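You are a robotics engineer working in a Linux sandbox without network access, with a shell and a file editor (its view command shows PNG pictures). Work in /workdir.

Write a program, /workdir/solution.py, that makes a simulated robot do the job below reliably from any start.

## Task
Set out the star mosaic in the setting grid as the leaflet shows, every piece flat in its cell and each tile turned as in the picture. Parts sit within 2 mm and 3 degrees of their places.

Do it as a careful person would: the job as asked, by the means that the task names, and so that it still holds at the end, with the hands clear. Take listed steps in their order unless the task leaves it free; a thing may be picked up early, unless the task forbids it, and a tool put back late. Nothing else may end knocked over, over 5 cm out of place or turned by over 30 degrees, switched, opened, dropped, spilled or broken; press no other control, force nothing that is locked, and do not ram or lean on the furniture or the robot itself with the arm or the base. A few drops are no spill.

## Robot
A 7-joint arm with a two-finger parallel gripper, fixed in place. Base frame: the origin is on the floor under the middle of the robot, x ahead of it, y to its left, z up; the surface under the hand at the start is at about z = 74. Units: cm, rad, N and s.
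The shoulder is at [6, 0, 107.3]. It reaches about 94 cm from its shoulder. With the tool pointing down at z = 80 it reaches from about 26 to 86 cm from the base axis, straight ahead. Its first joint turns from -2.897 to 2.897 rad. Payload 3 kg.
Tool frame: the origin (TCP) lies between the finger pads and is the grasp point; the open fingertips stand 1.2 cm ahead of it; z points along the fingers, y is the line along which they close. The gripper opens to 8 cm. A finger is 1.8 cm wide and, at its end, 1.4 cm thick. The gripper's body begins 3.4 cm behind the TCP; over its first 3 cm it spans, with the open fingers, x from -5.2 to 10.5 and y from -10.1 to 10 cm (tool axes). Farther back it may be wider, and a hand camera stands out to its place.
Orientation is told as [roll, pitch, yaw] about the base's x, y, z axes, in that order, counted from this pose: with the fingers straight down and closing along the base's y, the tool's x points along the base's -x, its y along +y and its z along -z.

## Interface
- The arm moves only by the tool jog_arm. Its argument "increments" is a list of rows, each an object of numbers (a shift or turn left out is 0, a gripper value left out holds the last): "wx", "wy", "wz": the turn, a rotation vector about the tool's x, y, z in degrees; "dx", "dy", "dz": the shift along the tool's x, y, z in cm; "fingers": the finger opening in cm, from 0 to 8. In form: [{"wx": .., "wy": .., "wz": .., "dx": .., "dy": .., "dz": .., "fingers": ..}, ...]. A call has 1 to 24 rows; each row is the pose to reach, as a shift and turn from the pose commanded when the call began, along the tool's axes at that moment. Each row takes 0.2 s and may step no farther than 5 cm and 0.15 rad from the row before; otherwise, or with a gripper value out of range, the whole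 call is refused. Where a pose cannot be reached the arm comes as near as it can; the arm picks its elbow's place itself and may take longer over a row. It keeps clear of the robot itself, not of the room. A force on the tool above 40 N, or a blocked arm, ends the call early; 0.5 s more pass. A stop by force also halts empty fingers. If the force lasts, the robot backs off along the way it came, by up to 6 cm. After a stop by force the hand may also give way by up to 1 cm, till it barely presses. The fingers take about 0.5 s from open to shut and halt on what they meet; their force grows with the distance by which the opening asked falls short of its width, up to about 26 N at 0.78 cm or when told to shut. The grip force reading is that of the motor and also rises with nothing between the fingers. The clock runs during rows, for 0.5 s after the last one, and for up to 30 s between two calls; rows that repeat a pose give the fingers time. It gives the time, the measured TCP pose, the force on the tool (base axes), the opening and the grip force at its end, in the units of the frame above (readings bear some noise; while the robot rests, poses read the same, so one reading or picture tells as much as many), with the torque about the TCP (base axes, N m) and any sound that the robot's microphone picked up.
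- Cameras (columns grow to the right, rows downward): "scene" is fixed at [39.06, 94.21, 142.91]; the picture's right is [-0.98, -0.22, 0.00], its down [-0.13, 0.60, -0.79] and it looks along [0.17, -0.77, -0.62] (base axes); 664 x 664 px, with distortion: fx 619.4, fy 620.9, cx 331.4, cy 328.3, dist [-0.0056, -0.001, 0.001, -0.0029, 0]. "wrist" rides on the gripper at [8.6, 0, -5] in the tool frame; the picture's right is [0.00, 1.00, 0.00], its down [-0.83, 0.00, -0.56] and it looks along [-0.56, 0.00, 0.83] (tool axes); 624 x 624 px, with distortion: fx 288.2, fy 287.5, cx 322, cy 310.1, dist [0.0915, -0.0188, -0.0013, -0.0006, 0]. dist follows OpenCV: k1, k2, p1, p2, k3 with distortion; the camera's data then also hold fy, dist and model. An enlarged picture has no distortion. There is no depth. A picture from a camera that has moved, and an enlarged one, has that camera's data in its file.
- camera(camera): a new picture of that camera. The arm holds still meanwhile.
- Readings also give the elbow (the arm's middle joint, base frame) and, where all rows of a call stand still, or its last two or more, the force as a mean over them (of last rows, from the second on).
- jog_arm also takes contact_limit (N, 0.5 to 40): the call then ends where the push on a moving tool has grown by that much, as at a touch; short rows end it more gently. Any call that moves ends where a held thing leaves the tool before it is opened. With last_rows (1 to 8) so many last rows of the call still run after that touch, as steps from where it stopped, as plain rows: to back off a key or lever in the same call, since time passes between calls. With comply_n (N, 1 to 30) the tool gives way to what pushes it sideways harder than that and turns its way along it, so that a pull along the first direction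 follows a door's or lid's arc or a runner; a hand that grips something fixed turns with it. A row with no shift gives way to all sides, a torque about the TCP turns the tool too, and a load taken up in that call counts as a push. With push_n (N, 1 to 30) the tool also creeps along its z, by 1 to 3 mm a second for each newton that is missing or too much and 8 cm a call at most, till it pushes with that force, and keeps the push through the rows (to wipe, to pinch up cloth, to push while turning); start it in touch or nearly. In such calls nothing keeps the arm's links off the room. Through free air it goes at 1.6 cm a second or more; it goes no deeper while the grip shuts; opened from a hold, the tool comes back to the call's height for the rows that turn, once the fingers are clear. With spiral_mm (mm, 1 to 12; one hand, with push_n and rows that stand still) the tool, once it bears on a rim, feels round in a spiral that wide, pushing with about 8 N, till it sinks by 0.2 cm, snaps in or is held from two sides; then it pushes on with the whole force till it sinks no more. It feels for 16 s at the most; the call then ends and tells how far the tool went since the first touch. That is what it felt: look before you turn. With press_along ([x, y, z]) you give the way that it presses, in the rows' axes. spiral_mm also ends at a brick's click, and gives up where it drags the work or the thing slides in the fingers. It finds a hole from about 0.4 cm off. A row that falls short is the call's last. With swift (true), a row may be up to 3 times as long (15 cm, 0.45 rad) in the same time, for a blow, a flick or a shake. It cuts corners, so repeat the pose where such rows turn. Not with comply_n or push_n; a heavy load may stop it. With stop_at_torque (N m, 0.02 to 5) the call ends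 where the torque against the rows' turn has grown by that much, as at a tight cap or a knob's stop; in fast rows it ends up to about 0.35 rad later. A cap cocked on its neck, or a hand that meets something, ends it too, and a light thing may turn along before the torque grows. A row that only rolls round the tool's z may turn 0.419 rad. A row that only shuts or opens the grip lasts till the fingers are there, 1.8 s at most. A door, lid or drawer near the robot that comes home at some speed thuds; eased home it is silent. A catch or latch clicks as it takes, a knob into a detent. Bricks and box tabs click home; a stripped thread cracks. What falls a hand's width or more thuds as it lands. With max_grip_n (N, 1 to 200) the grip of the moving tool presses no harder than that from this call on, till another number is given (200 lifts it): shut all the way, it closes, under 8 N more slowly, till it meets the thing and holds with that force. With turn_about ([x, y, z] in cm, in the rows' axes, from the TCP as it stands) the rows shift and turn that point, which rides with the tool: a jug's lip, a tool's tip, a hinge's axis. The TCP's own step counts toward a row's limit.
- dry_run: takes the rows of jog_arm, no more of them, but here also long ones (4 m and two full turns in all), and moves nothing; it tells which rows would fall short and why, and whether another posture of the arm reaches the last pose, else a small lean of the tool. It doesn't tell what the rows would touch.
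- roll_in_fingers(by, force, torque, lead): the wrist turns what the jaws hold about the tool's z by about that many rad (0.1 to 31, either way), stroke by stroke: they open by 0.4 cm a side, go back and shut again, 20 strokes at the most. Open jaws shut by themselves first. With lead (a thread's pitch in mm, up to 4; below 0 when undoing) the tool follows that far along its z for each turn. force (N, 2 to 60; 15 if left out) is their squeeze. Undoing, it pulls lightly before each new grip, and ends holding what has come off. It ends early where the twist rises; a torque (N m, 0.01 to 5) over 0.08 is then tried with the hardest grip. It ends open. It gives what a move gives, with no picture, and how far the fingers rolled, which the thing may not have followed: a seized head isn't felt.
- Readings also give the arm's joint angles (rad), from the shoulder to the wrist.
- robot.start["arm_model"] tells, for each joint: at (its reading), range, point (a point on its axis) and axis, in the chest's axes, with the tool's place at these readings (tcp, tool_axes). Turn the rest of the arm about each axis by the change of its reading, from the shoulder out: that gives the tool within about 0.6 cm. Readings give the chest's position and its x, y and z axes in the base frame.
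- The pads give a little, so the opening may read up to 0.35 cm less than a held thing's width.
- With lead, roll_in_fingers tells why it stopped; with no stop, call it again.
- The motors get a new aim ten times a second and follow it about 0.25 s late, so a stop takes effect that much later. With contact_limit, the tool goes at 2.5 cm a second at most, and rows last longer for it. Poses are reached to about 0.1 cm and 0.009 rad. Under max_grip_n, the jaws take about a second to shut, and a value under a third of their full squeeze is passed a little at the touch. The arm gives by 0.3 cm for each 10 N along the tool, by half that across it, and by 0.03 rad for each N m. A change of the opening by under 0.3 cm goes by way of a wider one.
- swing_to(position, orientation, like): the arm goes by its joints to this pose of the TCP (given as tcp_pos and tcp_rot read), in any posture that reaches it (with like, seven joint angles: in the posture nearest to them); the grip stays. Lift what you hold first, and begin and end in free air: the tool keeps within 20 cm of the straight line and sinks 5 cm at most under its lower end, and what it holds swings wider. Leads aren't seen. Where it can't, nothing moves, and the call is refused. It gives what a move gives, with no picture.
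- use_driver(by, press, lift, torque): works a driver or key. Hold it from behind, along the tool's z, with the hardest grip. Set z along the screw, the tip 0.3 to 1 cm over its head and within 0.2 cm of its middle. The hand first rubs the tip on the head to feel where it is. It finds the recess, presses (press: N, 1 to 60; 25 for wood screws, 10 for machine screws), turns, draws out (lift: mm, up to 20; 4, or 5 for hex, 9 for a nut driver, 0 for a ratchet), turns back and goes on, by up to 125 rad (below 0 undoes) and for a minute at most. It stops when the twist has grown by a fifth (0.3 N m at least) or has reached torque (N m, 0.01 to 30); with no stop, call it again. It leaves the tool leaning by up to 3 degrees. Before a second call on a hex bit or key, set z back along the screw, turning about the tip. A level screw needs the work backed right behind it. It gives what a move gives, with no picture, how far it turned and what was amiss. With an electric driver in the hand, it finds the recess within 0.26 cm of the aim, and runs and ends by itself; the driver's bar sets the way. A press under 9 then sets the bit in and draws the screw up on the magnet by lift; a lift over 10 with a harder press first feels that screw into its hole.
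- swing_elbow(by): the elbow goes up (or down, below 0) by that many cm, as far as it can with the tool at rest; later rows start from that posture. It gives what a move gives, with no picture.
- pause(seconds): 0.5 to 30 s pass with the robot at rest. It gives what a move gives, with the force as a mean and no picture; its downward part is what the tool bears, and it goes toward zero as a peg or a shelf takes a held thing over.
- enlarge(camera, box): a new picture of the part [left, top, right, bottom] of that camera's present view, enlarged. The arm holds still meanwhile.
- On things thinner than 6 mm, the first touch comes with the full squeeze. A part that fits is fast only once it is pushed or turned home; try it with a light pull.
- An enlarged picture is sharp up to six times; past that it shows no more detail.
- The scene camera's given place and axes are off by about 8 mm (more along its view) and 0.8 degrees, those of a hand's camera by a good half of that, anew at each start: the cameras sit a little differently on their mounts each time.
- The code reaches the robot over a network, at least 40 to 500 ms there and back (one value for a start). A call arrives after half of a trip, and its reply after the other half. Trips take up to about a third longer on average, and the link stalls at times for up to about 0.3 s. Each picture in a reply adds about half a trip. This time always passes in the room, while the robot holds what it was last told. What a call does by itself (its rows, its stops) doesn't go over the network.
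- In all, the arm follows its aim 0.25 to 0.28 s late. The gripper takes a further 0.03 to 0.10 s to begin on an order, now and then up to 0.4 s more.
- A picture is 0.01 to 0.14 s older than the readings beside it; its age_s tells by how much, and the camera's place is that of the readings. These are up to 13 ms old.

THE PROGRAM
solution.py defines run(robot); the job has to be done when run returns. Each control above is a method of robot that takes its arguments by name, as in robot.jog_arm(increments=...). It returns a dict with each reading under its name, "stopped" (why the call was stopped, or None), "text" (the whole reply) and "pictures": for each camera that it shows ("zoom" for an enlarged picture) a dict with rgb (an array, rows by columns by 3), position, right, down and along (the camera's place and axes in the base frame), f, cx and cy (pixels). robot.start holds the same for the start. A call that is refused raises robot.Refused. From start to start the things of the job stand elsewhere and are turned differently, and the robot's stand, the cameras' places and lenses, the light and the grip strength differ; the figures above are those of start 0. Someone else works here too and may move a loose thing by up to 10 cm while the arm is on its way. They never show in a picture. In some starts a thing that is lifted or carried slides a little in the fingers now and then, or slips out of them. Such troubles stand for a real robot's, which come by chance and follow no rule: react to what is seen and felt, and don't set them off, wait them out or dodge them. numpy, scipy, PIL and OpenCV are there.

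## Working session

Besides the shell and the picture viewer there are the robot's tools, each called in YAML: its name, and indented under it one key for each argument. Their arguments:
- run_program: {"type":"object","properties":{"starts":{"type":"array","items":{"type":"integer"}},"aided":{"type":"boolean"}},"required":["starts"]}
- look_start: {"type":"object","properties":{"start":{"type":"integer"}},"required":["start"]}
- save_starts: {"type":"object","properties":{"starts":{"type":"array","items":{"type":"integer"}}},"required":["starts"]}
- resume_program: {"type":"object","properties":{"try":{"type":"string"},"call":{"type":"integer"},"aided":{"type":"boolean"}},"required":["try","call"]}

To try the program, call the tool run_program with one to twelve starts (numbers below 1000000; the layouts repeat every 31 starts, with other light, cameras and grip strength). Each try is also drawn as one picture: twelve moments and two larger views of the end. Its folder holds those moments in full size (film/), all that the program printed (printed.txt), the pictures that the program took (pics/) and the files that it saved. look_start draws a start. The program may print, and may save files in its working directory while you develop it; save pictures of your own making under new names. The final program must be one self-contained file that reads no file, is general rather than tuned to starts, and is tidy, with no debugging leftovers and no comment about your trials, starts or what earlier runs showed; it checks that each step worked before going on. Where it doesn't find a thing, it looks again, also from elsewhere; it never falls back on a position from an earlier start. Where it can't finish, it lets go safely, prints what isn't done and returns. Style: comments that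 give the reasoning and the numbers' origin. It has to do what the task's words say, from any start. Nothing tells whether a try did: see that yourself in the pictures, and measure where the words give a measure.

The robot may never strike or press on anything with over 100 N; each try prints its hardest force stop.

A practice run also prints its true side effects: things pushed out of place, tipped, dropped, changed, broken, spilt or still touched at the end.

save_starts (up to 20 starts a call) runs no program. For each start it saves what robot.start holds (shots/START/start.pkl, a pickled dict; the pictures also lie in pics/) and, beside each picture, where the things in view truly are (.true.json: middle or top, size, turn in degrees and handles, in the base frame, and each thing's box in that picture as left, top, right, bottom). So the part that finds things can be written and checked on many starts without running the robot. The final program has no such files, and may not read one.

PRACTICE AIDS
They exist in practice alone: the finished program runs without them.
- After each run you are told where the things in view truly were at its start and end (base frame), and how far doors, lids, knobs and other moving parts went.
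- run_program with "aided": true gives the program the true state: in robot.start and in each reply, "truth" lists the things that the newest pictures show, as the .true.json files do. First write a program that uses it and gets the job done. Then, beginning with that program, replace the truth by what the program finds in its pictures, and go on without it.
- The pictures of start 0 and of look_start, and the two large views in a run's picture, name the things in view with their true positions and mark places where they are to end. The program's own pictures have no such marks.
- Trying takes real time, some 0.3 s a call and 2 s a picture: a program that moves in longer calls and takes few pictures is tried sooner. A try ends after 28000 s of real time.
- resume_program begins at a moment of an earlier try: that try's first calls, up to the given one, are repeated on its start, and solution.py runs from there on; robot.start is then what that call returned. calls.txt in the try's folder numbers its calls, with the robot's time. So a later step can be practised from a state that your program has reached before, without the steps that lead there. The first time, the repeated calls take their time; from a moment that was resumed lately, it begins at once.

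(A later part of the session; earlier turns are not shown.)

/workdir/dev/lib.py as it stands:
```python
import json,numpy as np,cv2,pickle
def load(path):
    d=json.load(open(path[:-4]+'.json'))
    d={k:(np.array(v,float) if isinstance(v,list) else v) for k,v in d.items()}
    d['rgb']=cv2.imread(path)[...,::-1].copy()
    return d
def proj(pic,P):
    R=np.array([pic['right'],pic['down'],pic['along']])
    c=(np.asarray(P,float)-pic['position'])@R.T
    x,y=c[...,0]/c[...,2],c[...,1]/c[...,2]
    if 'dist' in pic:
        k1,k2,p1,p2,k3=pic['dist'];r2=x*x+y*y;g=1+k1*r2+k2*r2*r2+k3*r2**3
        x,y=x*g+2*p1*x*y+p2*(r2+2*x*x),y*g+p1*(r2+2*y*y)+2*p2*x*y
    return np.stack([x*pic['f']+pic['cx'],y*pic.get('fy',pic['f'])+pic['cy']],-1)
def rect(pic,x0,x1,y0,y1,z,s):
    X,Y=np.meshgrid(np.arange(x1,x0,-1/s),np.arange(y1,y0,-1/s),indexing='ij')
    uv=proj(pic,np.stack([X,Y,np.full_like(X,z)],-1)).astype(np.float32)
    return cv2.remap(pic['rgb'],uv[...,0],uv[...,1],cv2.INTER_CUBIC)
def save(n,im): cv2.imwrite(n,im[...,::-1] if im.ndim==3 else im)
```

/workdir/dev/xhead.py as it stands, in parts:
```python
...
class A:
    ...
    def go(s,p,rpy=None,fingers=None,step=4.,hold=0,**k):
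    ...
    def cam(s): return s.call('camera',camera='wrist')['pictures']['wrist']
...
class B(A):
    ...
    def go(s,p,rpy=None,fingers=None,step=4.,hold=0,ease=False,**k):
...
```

```bash
cd /workdir; sed -n 2,26p runs/006_start4/printed.txt | cut -c1-150; python3 - <<'E'
import cv2,numpy as np,glob,pickle
f=sorted(glob.glob('runs/006_start4/pics/*.png'))[2:]
print([x[-13:-4] for x in f])
print(pickle.load(open('runs/006_start4/log.pkl','rb'))[-3][2]['text'])
a=[cv2.resize(cv2.imread(x),(400,400),interpolation=cv2.INTER_AREA) for x in f]
sel=[5,6,15,16,17,18,19,25,26,27,28,31]
a=[a[i] for i in sel]
cv2.imwrite('tmp/a.png',np.vstack([np.hstack(a[i*4:i*4+4]) for i in range(3)]))
E
```

```text
go [ 63.9 -11.   80.5] n8 z 80.45 err [ 0.02  0.1  -0.05] [-0.002  0.    -0.   ] F [0.3, -0.1, -0.2] gap 5.8 0.1  t 4.4
go [ 63.9  -11.    75.87] n6 z 75.8 err [ 0.    0.05 -0.07] [-0.002  0.    -0.   ] F [-0.4, 1.4, 0.1] gap 5.8 0.1  t 7.0
go [ 63.9  -11.    75.87] n3 z 75.8 err [ 0.    0.05 -0.07] [-0.002  0.    -0.   ] F [-0.5, -0.4, 0.1] gap 4.71 27.1  t 8.6
go [ 63.9 -11.   79. ] n3 z 78.89 err [ 0.02  0.18 -0.11] [-0.002  0.    -0.   ] F [-0.2, 0.0, -1.2] gap 4.71 26.4  t 10.1
go [65.63  7.42 78.2 ] n9 z 78.1 err [ 0.14  0.11 -0.1 ] [-0.002  0.    -0.004] F [-0.4, 0.1, -0.1] gap 4.71 27.2  t 12.7
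go [65.63  7.42 76.3 ] n13 z 76.85 err [0.02 0.04 0.  ] [-0.002  0.    -0.005] F [0.6, 0.6, -0.1] gap 4.71 26.6 stopped in row 11: the force on the to
go [65.63  7.42 76.85] n2 z 76.85 err [0.02 0.04 0.  ] [-0.002  0.    -0.005] F [0.4, 0.4, 0.0] gap 5.38 0.0  t 18.6
go [65.63  7.42 81.  ] n3 z 80.97 err [ 0.09  0.01 -0.03] [-0.002  0.    -0.005] F [-1.2, 0.3, -1.1] gap 5.38 0.1  t 20.0
go [46.8  1.5 80.5] n8 z 80.48 err [-0.    0.08 -0.02] [-0.002  0.001  0.   ] F [0.0, 0.4, 0.9] gap 5.8 0.1  t 23.0
go [46.8   1.5  75.87] n6 z 75.81 err [ 0.1   0.04 -0.06] [-0.003  0.003  0.002] F [-0.3, 0.0, 0.1] gap 5.8 0.1  t 25.6
go [46.8   1.5  75.87] n3 z 75.8 err [ 0.09  0.05 -0.07] [-0.003  0.003  0.002] F [-0.1, 0.0, 0.0] gap 4.69 27.2  t 27.2
go [46.8  1.5 79. ] n3 z 78.96 err [ 0.01 -0.03  0.  ] [-0.002 -0.001  0.002] F [0.8, 0.6, 0.7] gap 0.0 19.6 stopped in row 3: the held thing left the
go [65.63 12.62 78.2 ] n10 z 78.07 err [-0.05 -0.08 -0.13] [-0.002  0.    -0.001] F [-0.7, 0.1, 0.0] gap 0.0 20.5  t 32.4
go [65.63 12.62 76.3 ] n13 z 76.3 err [-0.01 -0.1   0.  ] [-0.002 -0.     0.002] F [0.7, 0.4, 0.2] gap 0.0 20.2  t 36.9
go [65.63 12.62 76.3 ] n2 z 76.36 err [-0.   -0.03  0.06] [-0.002 -0.     0.002] F [0.4, 2.8, 1.0] gap 2.14 0.0  t 43.5
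go [65.63 12.62 81.  ] n3 z 80.91 err [-0.02 -0.17 -0.09] [-0.002 -0.     0.002] F [-0.6, -0.2, -0.5] gap 5.45 0.1  t 45.0
go [48.7 20.8 80.5] n8 z 80.41 err [-0.02 -0.04 -0.09] [-0.002 -0.002  0.002] F [0.7, 0.5, -0.5] gap 5.85 0.1  t 47.9
go [48.7  20.8  75.87] n6 z 75.74 err [-0.15 -0.02 -0.13] [-0.002 -0.     0.002] F [-0.3, 0.5, 0.3] gap 5.85 0.1  t 50.5
go [48.7  20.8  75.87] n3 z 75.74 err [-0.14 -0.03 -0.13] [-0.002 -0.     0.002] F [-0.2, 0.8, -0.1] gap 4.69 26.9  t 52.2
go [48.7 20.8 79. ] n3 z 78.99 err [-0.07 -0.11 -0.01] [-0.002 -0.     0.002] F [0.9, 0.6, 0.0] gap 4.69 26.8  t 53.7
go [70.83  7.42 78.2 ] n19 z 78.17 err [ 0.   -0.08 -0.03] [-0.002 -0.002 -0.002] F [-0.7, -0.3, -0.4] gap 4.69 26.6  t 58.3
go [70.83  7.42 76.3 ] n13 z 77.02 err [0.07 0.01 0.  ] [-0.002 -0.002 -0.002] F [0.5, 0.2, 0.5] gap 4.69 27.0 stopped in row 10: the force on the too
go [70.83  7.42 77.02] n2 z 77.02 err [0.07 0.01 0.  ] [-0.002 -0.002 -0.002] F [0.5, 0.7, 0.3] gap 5.39 0.1  t 64.1
go [70.83  7.42 81.  ] n2 z 81.01 err [-0.17  0.03  0.01] [-0.002 -0.002 -0.002] F [-1.7, 0.2, 0.3] gap 5.39 0.1  t 65.4
go [46.1 36.3 80.5] n16 z 80.47 err [ 0.01 -0.06 -0.03] [-0.004 -0.002  0.003] F [-0.4, 0.5, 0.1] gap 5.82 0.0  t 70.0
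['003_wrist', '010_wrist', '/011_zoom', '013_wrist', '017_wrist', '019_wrist', '026_wrist', '/027_zoom', '029_wrist', '033_wrist', '035_wrist', '042_wrist', '/043_zoom', '045_wrist', '049_wrist', '052_wrist', '058_wrist', '/059_zoom', '062_wrist', '065_wrist', '068_wrist', '074_wrist', '/075_zoom', '078_wrist', '081_wrist', '084_wrist', '090_wrist', '092_wrist', '096_wrist', '099_wrist', '102_wrist', '105_wrist', '107_wrist', '108_scene', '111_wrist', '116_wrist', '118_wrist', '119_scene']
time: 164.2
tcp_pos: [56.26, -0.2, 89.14]
tcp_rot: [0.224, 0.258, -1.655]
wrist_force: [0.2, -0.9, -0.3]
torque: [0.04, 0.01, 0.05]
finger_gap: 8.02
grip_force: 0.0
joint angles: [-0.387, 0.473, 0.264, 1.92, -2.861, -0.572, -1.845]
elbow: [26.68, -6.26, 131.6]
out of reach, approached as far as the arm can: row 10 (row 10: joint 5, 6 at its end (1 is at the shoulder); short by 0.6 cm and 0.07 rad)
joints allow a turn about the tool's z of: [4.014, -1.745]
chest position: [0.01, 0.01, 107.3]
chest axes: [[1.0, 0.0, 0.0], [0.0, 1.0, -0.0001], [0.0, 0.0001, 1.0]]
```

View /workdir/tmp/a.png

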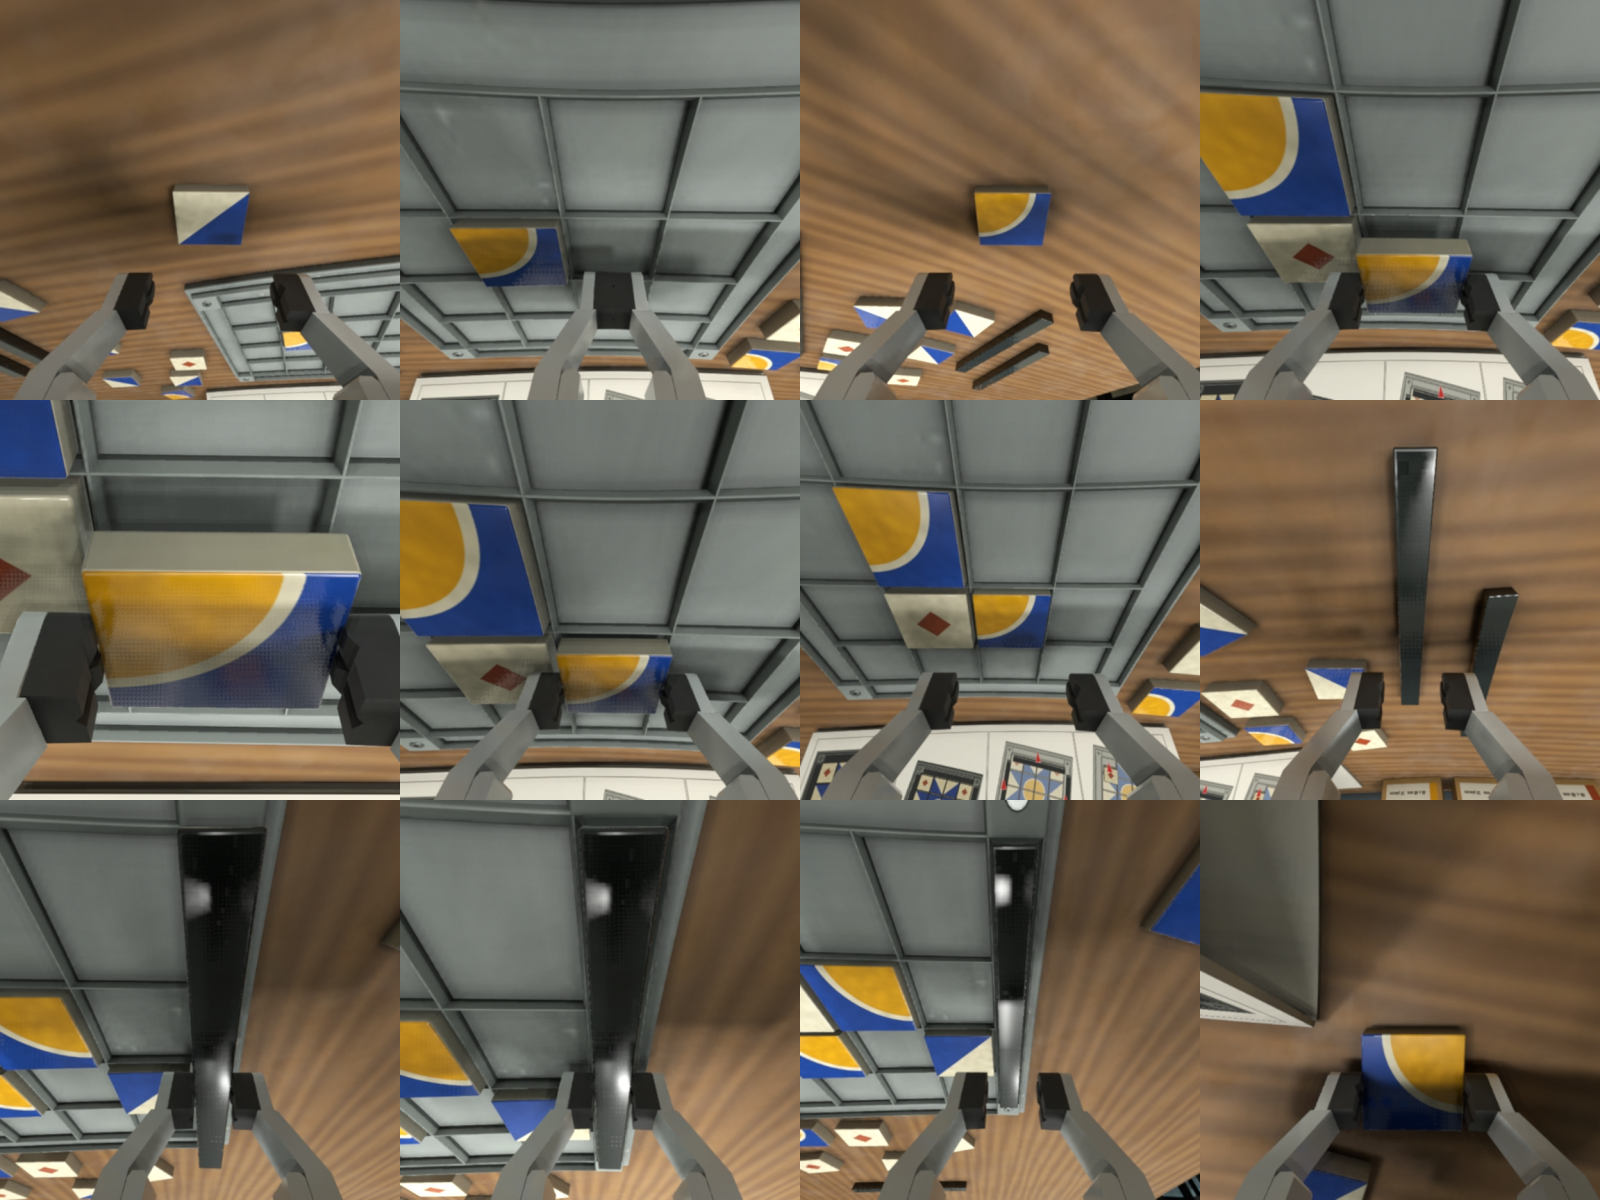

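```bash
cd /workdir; cat dev/xhead.py - > solution.py <<'E'
def run(robot):
    a=B(robot)
    G=np.array([68.,10.])
    r=robot.dry_run(increments=[{'dx':-10},{'dx':-70},{'dx':-10,'wz':170}]); print(r)
    r=robot.dry_run(increments=[{'dx':-3}]); print(r)
    for u,v,h,yaw in ((-13,30,104,0),(-13,-30,104,0),(-6,0,100,0),(-7,3,90,0),(3,-4,94,1.57),(2,-3,93,2.9),(-3,5,93,-1.57)):
        a.go([G[0]+u,G[1]+v,h],[0,0,yaw if yaw!=-1.57 else .6],ease=False)
        if yaw==-1.57: a.go([G[0]+u,G[1]+v,h],[0,0,yaw])
        a.go(a.cp); a.cam()
E
```

```text
(no output)
```

run_program:
  starts: [1,7,13,17]

```text
start 1: the program ran to its end; ended at 29 s after 24 calls; force stops 0; side effects: none; picture: runs/007_start1/film.png
truly, at the start (base frame, cm): sun mosaic tile middle [48.9, 39.6, 74.5], turned 16.0 degrees; point mosaic tile middle [50.5, -18.0, 74.5], turned 105.0 degrees; point mosaic tile middle [63.2, 31.4, 74.5], turned 99.0 degrees; diamond mosaic tile middle [84.7, 38.4, 74.5], turned -103.0 degrees; border strip middle [64.6, 52.1, 74.5], turned -11.0 degrees; sun mosaic tile middle [65.7, -8.6, 74.5], turned 14.0 degrees; point mosaic tile middle [62.2, 39.1, 74.5], turned 105.0 degrees; point mosaic tile middle [44.8, -0.2, 74.5], turned -179.0 degrees; diamond mosaic tile middle [55.7, 28.5, 74.5], turned 5.0 degrees; border strip middle [75.4, 45.4, 74.5], turned 4.0 degrees; sun mosaic tile middle [79.9, 28.3, 74.5], turned 86.0 degrees; point mosaic tile middle [82.5, -10.7, 74.5], turned 177.0 degrees; point mosaic tile middle [66.3, -18.6, 74.5], turned 83.0 degrees; diamond mosaic tile middle [73.1, -7.6, 74.5], turned -94.0 degrees; border strip middle [71.7, -24.5, 74.5], turned 2.0 degrees; sun mosaic tile middle [90.4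, -16.6, 74.5], turned 68.0 degrees
truly, at the end (base frame, cm): sun mosaic tile middle [48.9, 39.6, 74.5], turned 16.0 degrees; point mosaic tile middle [50.5, -18.0, 74.5], turned 105.0 degrees; point mosaic tile middle [63.2, 31.4, 74.5], turned 99.0 degrees; border strip middle [64.6, 52.1, 74.5], turned -11.0 degrees; sun mosaic tile middle [65.7, -8.6, 74.5], turned 14.0 degrees; point mosaic tile middle [62.2, 39.1, 74.5], turned 105.0 degrees; point mosaic tile middle [44.8, -0.2, 74.5], turned -179.0 degrees; diamond mosaic tile middle [55.7, 28.5, 74.5], turned 5.0 degrees; border strip middle [75.4, 45.4, 74.5], turned 4.0 degrees; sun mosaic tile middle [79.9, 28.3, 74.5], turned 86.0 degrees; point mosaic tile middle [82.5, -10.7, 74.5], turned 177.0 degrees; point mosaic tile middle [66.3, -18.6, 74.5], turned 83.0 degrees; diamond mosaic tile middle [73.1, -7.6, 74.5], turned -94.0 degrees; border strip middle [71.7, -24.5, 74.5], turned 2.0 degrees; sun mosaic tile middle [90.4, -16.6, 74.5], turned 68.0 degrees; point mosaic tile middle [77.2, -19.0, 74.5], turned -94.0 degrees
{'stopped': None, 'text': 'would fall short: row 2, 3 (row 2: the arm is stretched; short by 24.0 cm and 0.0 rad; another posture of the arm reaches the last pose)', 'would fall short': 'row 2, 3 (row 2: the arm is stretched; short by 24.0 cm and 0.0 rad; another posture of the arm reaches the last pose)', 'pictures': {}}
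{'stopped': None, 'text': 'every row is in reach', 'every row is in reach': '', 'pictures': {}}
go [ 55.  40. 104.] n8 z 104.1 err [0.18 0.11 0.1 ] [-0.     0.002  0.002] F [0.2, 0.0, 0.1] gap 8.01 0.0  t 2.4
go [ 55.  40. 104.] n1 z 104.05 err [0.11 0.12 0.05] [0. 0. 0.] F [0.1, -0.3, 0.5] gap 8.01 0.0  t 3.2
go [ 55. -20. 104.] n15 z 103.89 err [ 0.08 -0.07 -0.11] [0.002 0.    0.   ] F [0.7, 0.0, 0.5] gap 8.01 0.1  t 7.1
go [ 55. -20. 104.] n1 z 103.89 err [ 0.08 -0.09 -0.11] [0. 0. 0.] F [-1.0, 0.3, 0.2] gap 8.01 0.1  t 7.8
go [ 62.  10. 100.] n8 z 100.16 err [0.02 0.02 0.16] [-0.002  0.     0.   ] F [-0.5, -0.1, 0.4] gap 8.01 0.1  t 10.2
go [ 62.  10. 100.] n1 z 100.13 err [-0.02  0.01  0.13] [0. 0. 0.] F [-0.3, 1.0, -0.2] gap 8.01 0.1  t 11.0
go [61. 13. 90.] n3 z 89.93 err [-0.06 -0.04 -0.07] [0. 0. 0.] F [0.4, -0.3, 0.8] gap 8.01 0.0  t 12.3
go [61. 13. 90.] n1 z 89.93 err [-0.09 -0.02 -0.07] [0. 0. 0.] F [-0.7, -0.4, 0.9] gap 8.01 0.0  t 13.2
go [71.  6. 94.] n12 z 93.98 err [ 0.05 -0.01 -0.02] [-0.004  0.003  0.002] F [-0.9, 0.2, -0.3] gap 8.01 0.0  t 16.3
go [71.  6. 94.] n1 z 94.02 err [ 0.06 -0.03  0.02] [-0.003  0.002 -0.003] F [-0.2, 0.3, -0.5] gap 8.01 0.2  t 17.1
go [70.  7. 93.] n10 z 92.95 err [ 0.05  0.09 -0.05] [-0.002  0.     0.003] F [0.6, 0.2, 0.1] gap 8.01 0.1  t 19.8
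go [70.  7. 93.] n1 z 92.96 err [ 0.06  0.08 -0.04] [-0.002  0.    -0.001] F [0.5, -0.4, 0.4] gap 8.01 0.1  t 20.6
go [65. 15. 93.] n17 z 93.0 err [0.02 0.03 0.  ] [ 0.    -0.004 -0.001] F [0.9, -0.9, -0.5] gap 8.01 0.1  t 24.7
go [65. 15. 93.] n16 z 93.0 err [-0.07  0.01  0.  ] [ 0.004 -0.002 -0.002] F [-0.6, 0.6, -0.1] gap 8.01 0.1  t 28.5
go [65. 15. 93.] n1 z 92.97 err [-0.03  0.03 -0.03] [ 0.003 -0.002  0.003] F [0.1, 0.2, 0.3] gap 8.01 0.1  t 29.3

start 7: the program ran to its end; ended at 38 s after 24 calls; force stops 0; side effects: none; picture: runs/007_start7/film.png
truly, at the start (base frame, cm): sun mosaic tile middle [57.0, 37.2, 74.5], turned 14.0 degrees; point mosaic tile middle [46.0, -7.2, 74.5], turned 79.0 degrees; point mosaic tile middle [64.9, 29.6, 74.5], turned 70.0 degrees; diamond mosaic tile middle [81.0, 41.6, 74.5], turned -61.0 degrees; border strip middle [63.2, 55.6, 74.5], turned -32.0 degrees; sun mosaic tile middle [66.2, -10.0, 74.5], turned 3.0 degrees; point mosaic tile middle [66.7, 36.8, 74.5], turned 94.0 degrees; point mosaic tile middle [58.9, -11.3, 74.5], turned 177.0 degrees; diamond mosaic tile middle [54.0, 29.2, 74.5], turned 10.0 degrees; border strip middle [65.6, 45.2, 74.5], turned 5.0 degrees; sun mosaic tile middle [82.4, 28.5, 74.5], turned 95.0 degrees; point mosaic tile middle [82.6, -7.9, 74.5], turned -178.0 degrees; point mosaic tile middle [64.7, -18.4, 74.5], turned 92.0 degrees; diamond mosaic tile middle [73.4, -8.5, 74.5], turned -99.0 degrees; border strip middle [64.7, -25.1, 74.5], turned 9.0 degrees; sun mosaic tile middle [90.1, -18.1, 74.5], turned 61.0 degrees
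truly, at the end (base frame, cm): sun mosaic tile middle [57.0, 37.2, 74.5], turned 14.0 degrees; point mosaic tile middle [46.0, -7.2, 74.5], turned 79.0 degrees; point mosaic tile middle [64.9, 29.6, 74.5], turned 70.0 degrees; diamond mosaic tile middle [81.0, 41.6, 74.5], turned -61.0 degrees; border strip middle [63.2, 55.6, 74.5], turned -32.0 degrees; sun mosaic tile middle [66.2, -10.0, 74.5], turned 3.0 degrees; point mosaic tile middle [66.7, 36.8, 74.5], turned 94.0 degrees; point mosaic tile middle [58.9, -11.3, 74.5], turned 177.0 degrees; diamond mosaic tile middle [54.0, 29.2, 74.5], turned 10.0 degrees; border strip middle [65.6, 45.2, 74.5], turned 5.0 degrees; sun mosaic tile middle [82.4, 28.5, 74.5], turned 95.0 degrees; point mosaic tile middle [82.6, -7.9, 74.5], turned -178.0 degrees; point mosaic tile middle [64.7, -18.4, 74.5], turned 92.0 degrees; diamond mosaic tile middle [73.4, -8.5, 74.5], turned -99.0 degrees; border strip middle [64.7, -25.1, 74.5], turned 9.0 degrees; sun mosaic tile middle [90.1, -18.1, 74.5], turned 61.0 degrees
{'stopped': None, 'text': 'would fall short: row 2, 3 (row 2: the arm is stretched; short by 18.1 cm and 0.0 rad; another posture of the arm reaches the last pose)', 'would fall short': 'row 2, 3 (row 2: the arm is stretched; short by 18.1 cm and 0.0 rad; another posture of the arm reaches the last pose)', 'pictures': {}}
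{'stopped': None, 'text': 'every row is in reach', 'every row is in reach': '', 'pictures': {}}
go [ 55.  40. 104.] n9 z 103.98 err [-0.08 -0.12 -0.02] [ 0.  0. -0.] F [0.1, -0.5, 0.1] gap 8.0 0.0  t 3.8
go [ 55.  40. 104.] n1 z 103.99 err [-0.09 -0.11 -0.01] [0.    0.    0.002] F [0.5, -1.0, 0.6] gap 8.0 0.1  t 5.5
go [ 55. -20. 104.] n16 z 104.08 err [-0.11 -0.1   0.08] [0.004 0.    0.002] F [0.8, 0.9, 0.0] gap 8.0 0.1  t 9.9
go [ 55. -20. 104.] n1 z 104.07 err [-0.14  0.01  0.07] [0.    0.    0.002] F [-0.6, -0.6, -0.6] gap 8.0 0.2  t 10.8
go [ 62.  10. 100.] n8 z 100.01 err [-0.18 -0.18  0.01] [0. 0. 0.] F [0.3, 0.3, -0.7] gap 8.0 0.1  t 14.4
go [ 62.  10. 100.] n1 z 100.01 err [-0.19 -0.09  0.01] [0. 0. 0.] F [-0.6, -0.4, -0.1] gap 8.0 0.0  t 16.2
go [61. 13. 90.] n3 z 89.97 err [-0.05 -0.18 -0.03] [0. 0. 0.] F [0.2, 0.6, -0.5] gap 8.0 0.0  t 18.1
go [61. 13. 90.] n1 z 89.96 err [-0.08 -0.15 -0.04] [0. 0. 0.] F [-0.2, 0.8, -0.2] gap 8.0 0.1  t 19.0
go [71.  6. 94.] n12 z 93.96 err [-0.1  -0.06 -0.04] [0.002 0.002 0.004] F [-0.3, 0.3, -0.3] gap 8.0 0.1  t 22.6
go [71.  6. 94.] n1 z 94.0 err [-0.1  -0.11  0.  ] [ 0.002 -0.    -0.001] F [-0.1, -0.3, 0.2] gap 8.0 0.0  t 23.5
go [70.  7. 93.] n10 z 93.03 err [-0.07 -0.08  0.03] [-0.002 -0.001  0.001] F [-0.7, -0.6, -0.4] gap 8.0 0.1  t 26.7
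go [70.  7. 93.] n1 z 93.0 err [-0.07 -0.05  0.  ] [-0.003 -0.001  0.001] F [0.0, 0.5, 0.5] gap 8.0 0.1  t 27.6
go [65. 15. 93.] n17 z 93.05 err [-0.03 -0.07  0.05] [-0.001 -0.003 -0.007] F [-0.1, 0.0, 0.6] gap 8.0 0.1  t 32.2
go [65. 15. 93.] n16 z 93.05 err [-0.04 -0.12  0.05] [-0.002  0.    -0.003] F [0.5, -0.5, 0.5] gap 8.0 0.1  t 36.2
go [65. 15. 93.] n1 z 93.06 err [-0.07 -0.08  0.06] [ 0.     0.    -0.001] F [-0.1, -0.4, -0.3] gap 8.0 0.0  t 37.2

start 13: the program ran to its end; ended at 32 s after 24 calls; force stops 0; side effects: none; picture: runs/007_start13/film.png
truly, at the start (base frame, cm): sun mosaic tile middle [52.8, 38.6, 74.5], turned -30.0 degrees; point mosaic tile middle [47.7, -16.5, 74.5], turned 55.0 degrees; point mosaic tile middle [65.3, 29.0, 74.5], turned 90.0 degrees; diamond mosaic tile middle [81.0, 41.7, 74.5], turned -75.0 degrees; border strip middle [63.7, 55.5, 74.5], turned 7.0 degrees; sun mosaic tile middle [64.5, -9.7, 74.5], turned -7.0 degrees; point mosaic tile middle [63.8, 38.0, 74.5], turned 78.0 degrees; point mosaic tile middle [54.3, -7.4, 74.5], turned 170.0 degrees; diamond mosaic tile middle [58.5, 27.9, 74.5], turned -5.0 degrees; border strip middle [56.6, 48.1, 74.5], turned 7.0 degrees; sun mosaic tile middle [80.5, 29.2, 74.5], turned 103.0 degrees; point mosaic tile middle [79.9, -11.8, 74.5], turned -180.0 degrees; point mosaic tile middle [64.6, -17.7, 74.5], turned 122.0 degrees; diamond mosaic tile middle [72.6, -10.8, 74.5], turned -94.0 degrees; border strip middle [71.9, -25.7, 74.5], turned -3.0 degrees; sun mosaic tile middle [85.2, -20.1, 74.5], turned 98.0 degrees
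truly, at the end (base frame, cm): sun mosaic tile middle [52.8, 38.6, 74.5], turned -30.0 degrees; point mosaic tile middle [47.7, -16.5, 74.5], turned 55.0 degrees; point mosaic tile middle [65.3, 29.0, 74.5], turned 90.0 degrees; diamond mosaic tile middle [81.0, 41.7, 74.5], turned -75.0 degrees; border strip middle [63.7, 55.5, 74.5], turned 7.0 degrees; sun mosaic tile middle [64.5, -9.7, 74.5], turned -7.0 degrees; point mosaic tile middle [63.8, 38.0, 74.5], turned 78.0 degrees; point mosaic tile middle [54.3, -7.4, 74.5], turned 170.0 degrees; diamond mosaic tile middle [58.5, 27.9, 74.5], turned -5.0 degrees; border strip middle [56.6, 48.1, 74.5], turned 7.0 degrees; sun mosaic tile middle [80.5, 29.2, 74.5], turned 103.0 degrees; point mosaic tile middle [79.9, -11.8, 74.5], turned -180.0 degrees; point mosaic tile middle [64.6, -17.7, 74.5], turned 122.0 degrees; diamond mosaic tile middle [72.6, -10.8, 74.5], turned -94.0 degrees; border strip middle [71.9, -25.7, 74.5], turned -3.0 degrees; sun mosaic tile middle [85.2, -20.1, 74.5], turned 98.0 degrees
{'stopped': None, 'text': 'would fall short: row 2, 3 (row 2: the arm is stretched; short by 36.7 cm and 0.0 rad; another posture of the arm reaches the last pose)', 'would fall short': 'row 2, 3 (row 2: the arm is stretched; short by 36.7 cm and 0.0 rad; another posture of the arm reaches the last pose)', 'pictures': {}}
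{'stopped': None, 'text': 'every row is in reach', 'every row is in reach': '', 'pictures': {}}
go [ 55.  40. 104.] n10 z 104.05 err [0.11 0.2  0.05] [-0.003  0.     0.   ] F [0.4, -0.1, 0.2] gap 8.0 0.1  t 2.8
go [ 55.  40. 104.] n1 z 104.08 err [0.08 0.13 0.08] [0. 0. 0.] F [-0.4, -0.1, -0.2] gap 8.0 0.0  t 3.6
go [ 55. -20. 104.] n15 z 103.99 err [-0.01  0.   -0.01] [0. 0. 0.] F [-0.4, 0.3, 0.0] gap 8.0 0.1  t 8.2
go [ 55. -20. 104.] n1 z 103.99 err [-0.07 -0.06 -0.01] [0. 0. 0.] F [-0.6, 0.1, -0.5] gap 8.0 0.0  t 9.8
go [ 62.  10. 100.] n8 z 99.82 err [ 0.09  0.18 -0.18] [-0.002  0.     0.   ] F [-0.5, 0.2, -1.1] gap 8.0 0.0  t 12.3
go [ 62.  10. 100.] n1 z 99.83 err [ 0.16  0.11 -0.17] [0. 0. 0.] F [-0.1, -1.1, 0.8] gap 8.0 0.0  t 13.1
go [61. 13. 90.] n3 z 89.99 err [-0.03  0.09 -0.01] [0. 0. 0.] F [0.2, 0.3, 1.0] gap 8.0 0.0  t 14.5
go [61. 13. 90.] n1 z 89.99 err [-0.05  0.08 -0.01] [0. 0. 0.] F [0.0, -0.9, 0.6] gap 8.0 0.0  t 15.3
go [71.  6. 94.] n12 z 93.89 err [ 0.05  0.   -0.11] [0.001 0.005 0.003] F [0.0, 0.2, -0.4] gap 8.0 0.1  t 18.5
go [71.  6. 94.] n1 z 93.91 err [ 0.05  0.03 -0.09] [ 0.002  0.004 -0.001] F [0.8, -0.6, 0.5] gap 8.0 0.0  t 19.4
go [70.  7. 93.] n10 z 93.02 err [ 0.05 -0.01  0.02] [-0.004  0.001 -0.001] F [0.1, -0.6, -0.4] gap 8.0 0.0  t 22.1
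go [70.  7. 93.] n1 z 93.02 err [ 0.05 -0.01  0.02] [-0.004  0.001 -0.001] F [-0.2, -0.4, 0.2] gap 8.0 0.1  t 23.0
go [65. 15. 93.] n17 z 93.09 err [ 0.02 -0.03  0.09] [ 0.003 -0.001 -0.001] F [-0.4, 0.8, 0.4] gap 8.0 0.1  t 27.1
go [65. 15. 93.] n16 z 93.02 err [-0.05 -0.1   0.02] [ 0.002 -0.004 -0.006] F [-0.1, 0.0, 0.2] gap 8.0 0.0  t 31.0
go [65. 15. 93.] n1 z 93.02 err [-0.05 -0.1   0.02] [-0.    -0.004 -0.003] F [0.7, -0.3, 0.4] gap 8.0 0.1  t 31.8

start 17: the program ran to its end; ended at 38 s after 24 calls; force stops 0; side effects: none; picture: runs/007_start17/film.png
truly, at the start (base frame, cm): sun mosaic tile middle [42.6, 33.4, 74.5], turned -1.0 degrees; point mosaic tile middle [46.9, -9.5, 74.5], turned 72.0 degrees; point mosaic tile middle [64.7, 29.3, 74.5], turned 73.0 degrees; diamond mosaic tile middle [83.3, 39.7, 74.5], turned -74.0 degrees; border strip middle [59.1, 51.1, 74.5], turned -6.0 degrees; sun mosaic tile middle [66.1, -9.9, 74.5], turned 10.0 degrees; point mosaic tile middle [64.0, 37.7, 74.5], turned 95.0 degrees; point mosaic tile middle [54.8, -12.8, 74.5], turned 178.0 degrees; diamond mosaic tile middle [50.1, 25.0, 74.5], turned -24.0 degrees; border strip middle [65.5, 44.7, 74.5], turned -6.0 degrees; sun mosaic tile middle [80.2, 32.1, 74.5], turned 96.0 degrees; point mosaic tile middle [80.1, -9.2, 74.5], turned -173.0 degrees; point mosaic tile middle [63.2, -19.4, 74.5], turned 78.0 degrees; diamond mosaic tile middle [73.1, -9.1, 74.5], turned -89.0 degrees; border strip middle [66.9, -25.8, 74.5], turned -3.0 degrees; sun mosaic tile middle [85.6, -20.0, 74.5], turned 75.0 degrees
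truly, at the end (base frame, cm): sun mosaic tile middle [42.6, 33.4, 74.5], turned -1.0 degrees; point mosaic tile middle [46.9, -9.5, 74.5], turned 72.0 degrees; point mosaic tile middle [64.7, 29.3, 74.5], turned 73.0 degrees; diamond mosaic tile middle [83.3, 39.7, 74.5], turned -74.0 degrees; border strip middle [59.1, 51.1, 74.5], turned -6.0 degrees; sun mosaic tile middle [66.1, -9.9, 74.5], turned 10.0 degrees; point mosaic tile middle [64.0, 37.7, 74.5], turned 95.0 degrees; point mosaic tile middle [54.8, -12.8, 74.5], turned 178.0 degrees; diamond mosaic tile middle [50.1, 25.0, 74.5], turned -24.0 degrees; border strip middle [65.5, 44.7, 74.5], turned -6.0 degrees; sun mosaic tile middle [80.2, 32.1, 74.5], turned 96.0 degrees; point mosaic tile middle [80.1, -9.2, 74.5], turned -173.0 degrees; point mosaic tile middle [63.2, -19.4, 74.5], turned 78.0 degrees; diamond mosaic tile middle [73.1, -9.1, 74.5], turned -89.0 degrees; border strip middle [66.9, -25.8, 74.5], turned -3.0 degrees; sun mosaic tile middle [85.6, -20.0, 74.5], turned 75.0 degrees
{'stopped': None, 'text': 'would fall short: row 2, 3 (row 2: the arm is stretched; short by 19.4 cm and 0.0 rad; another posture of the arm reaches the last pose)', 'would fall short': 'row 2, 3 (row 2: the arm is stretched; short by 19.4 cm and 0.0 rad; another posture of the arm reaches the last pose)', 'pictures': {}}
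{'stopped': None, 'text': 'every row is in reach', 'every row is in reach': '', 'pictures': {}}
go [ 55.  40. 104.] n8 z 104.1 err [-0.04  0.05  0.1 ] [-0.002  0.003  0.002] F [-0.3, 0.2, -0.5] gap 8.01 0.0  t 3.0
go [ 55.  40. 104.] n1 z 104.06 err [-0.12  0.06  0.06] [0. 0. 0.] F [0.4, 0.1, 0.5] gap 8.01 0.0  t 4.0
go [ 55. -20. 104.] n15 z 104.11 err [0.12 0.21 0.11] [0. 0. 0.] F [0.1, 0.8, -0.1] gap 8.01 0.1  t 9.2
go [ 55. -20. 104.] n1 z 104.14 err [0.05 0.14 0.14] [0. 0. 0.] F [0.6, 0.5, -0.5] gap 8.01 0.2  t 11.1
go [ 62.  10. 100.] n8 z 100.08 err [0.11 0.05 0.08] [-0.004  0.002  0.   ] F [-0.1, -0.5, -0.1] gap 8.01 0.0  t 14.2
go [ 62.  10. 100.] n1 z 100.07 err [0.09 0.05 0.07] [0. 0. 0.] F [0.2, -0.7, 0.9] gap 8.01 0.0  t 15.2
go [61. 13. 90.] n3 z 90.08 err [-0.03 -0.01  0.08] [0. 0. 0.] F [0.0, 0.0, -0.5] gap 8.01 0.1  t 17.2
go [61. 13. 90.] n1 z 90.09 err [-0.03  0.    0.09] [0. 0. 0.] F [-0.1, -0.2, -0.7] gap 8.01 0.1  t 18.3
go [71.  6. 94.] n12 z 93.99 err [-0.1   0.   -0.01] [0.003 0.    0.008] F [-1.0, 0.0, 0.6] gap 8.01 0.0  t 22.0
go [71.  6. 94.] n1 z 94.01 err [-0.1   0.01  0.01] [ 0.004 -0.002  0.003] F [0.5, -0.6, -0.8] gap 8.01 0.0  t 23.0
go [70.  7. 93.] n10 z 93.04 err [-0.04  0.    0.04] [-0.004 -0.001  0.004] F [0.3, -1.0, 0.2] gap 8.01 0.0  t 26.4
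go [70.  7. 93.] n1 z 93.05 err [-0.02  0.    0.05] [-0.004 -0.001 -0.001] F [0.4, -0.2, 0.0] gap 8.01 0.0  t 27.4
go [65. 15. 93.] n17 z 93.05 err [0.05 0.04 0.05] [-0.001 -0.003 -0.005] F [0.6, 0.7, 0.8] gap 8.01 0.0  t 32.1
go [65. 15. 93.] n16 z 92.98 err [-0.03 -0.03 -0.02] [-0.002 -0.002 -0.001] F [-0.2, 0.6, 0.3] gap 8.01 0.0  t 36.2
go [65. 15. 93.] n1 z 93.0 err [-0.03 -0.02  0.  ] [-0.002 -0.002  0.003] F [-0.2, -0.2, 0.5] gap 8.01 0.1  t 37.5
```

```bash
cd /workdir; python3 - <<'E'
import sys;sys.path.insert(0,'dev')
from lib import *
import glob
a=[]
for s in (1,7,13,17):
    f=sorted(glob.glob(f'runs/007_start{s}/pics/*wrist.png'))[1:]
    a.append(np.hstack([rect(load(f[0]),35,100,-5,70,75,5.5),rect(load(f[1]),35,100,-50,25,75,5.5),cv2.resize(load(f[3])['rgb'],(358,358),interpolation=cv2.INTER_AREA)]))
save('tmp/a.png',np.vstack(a))
E
```

```text
(no output)
```

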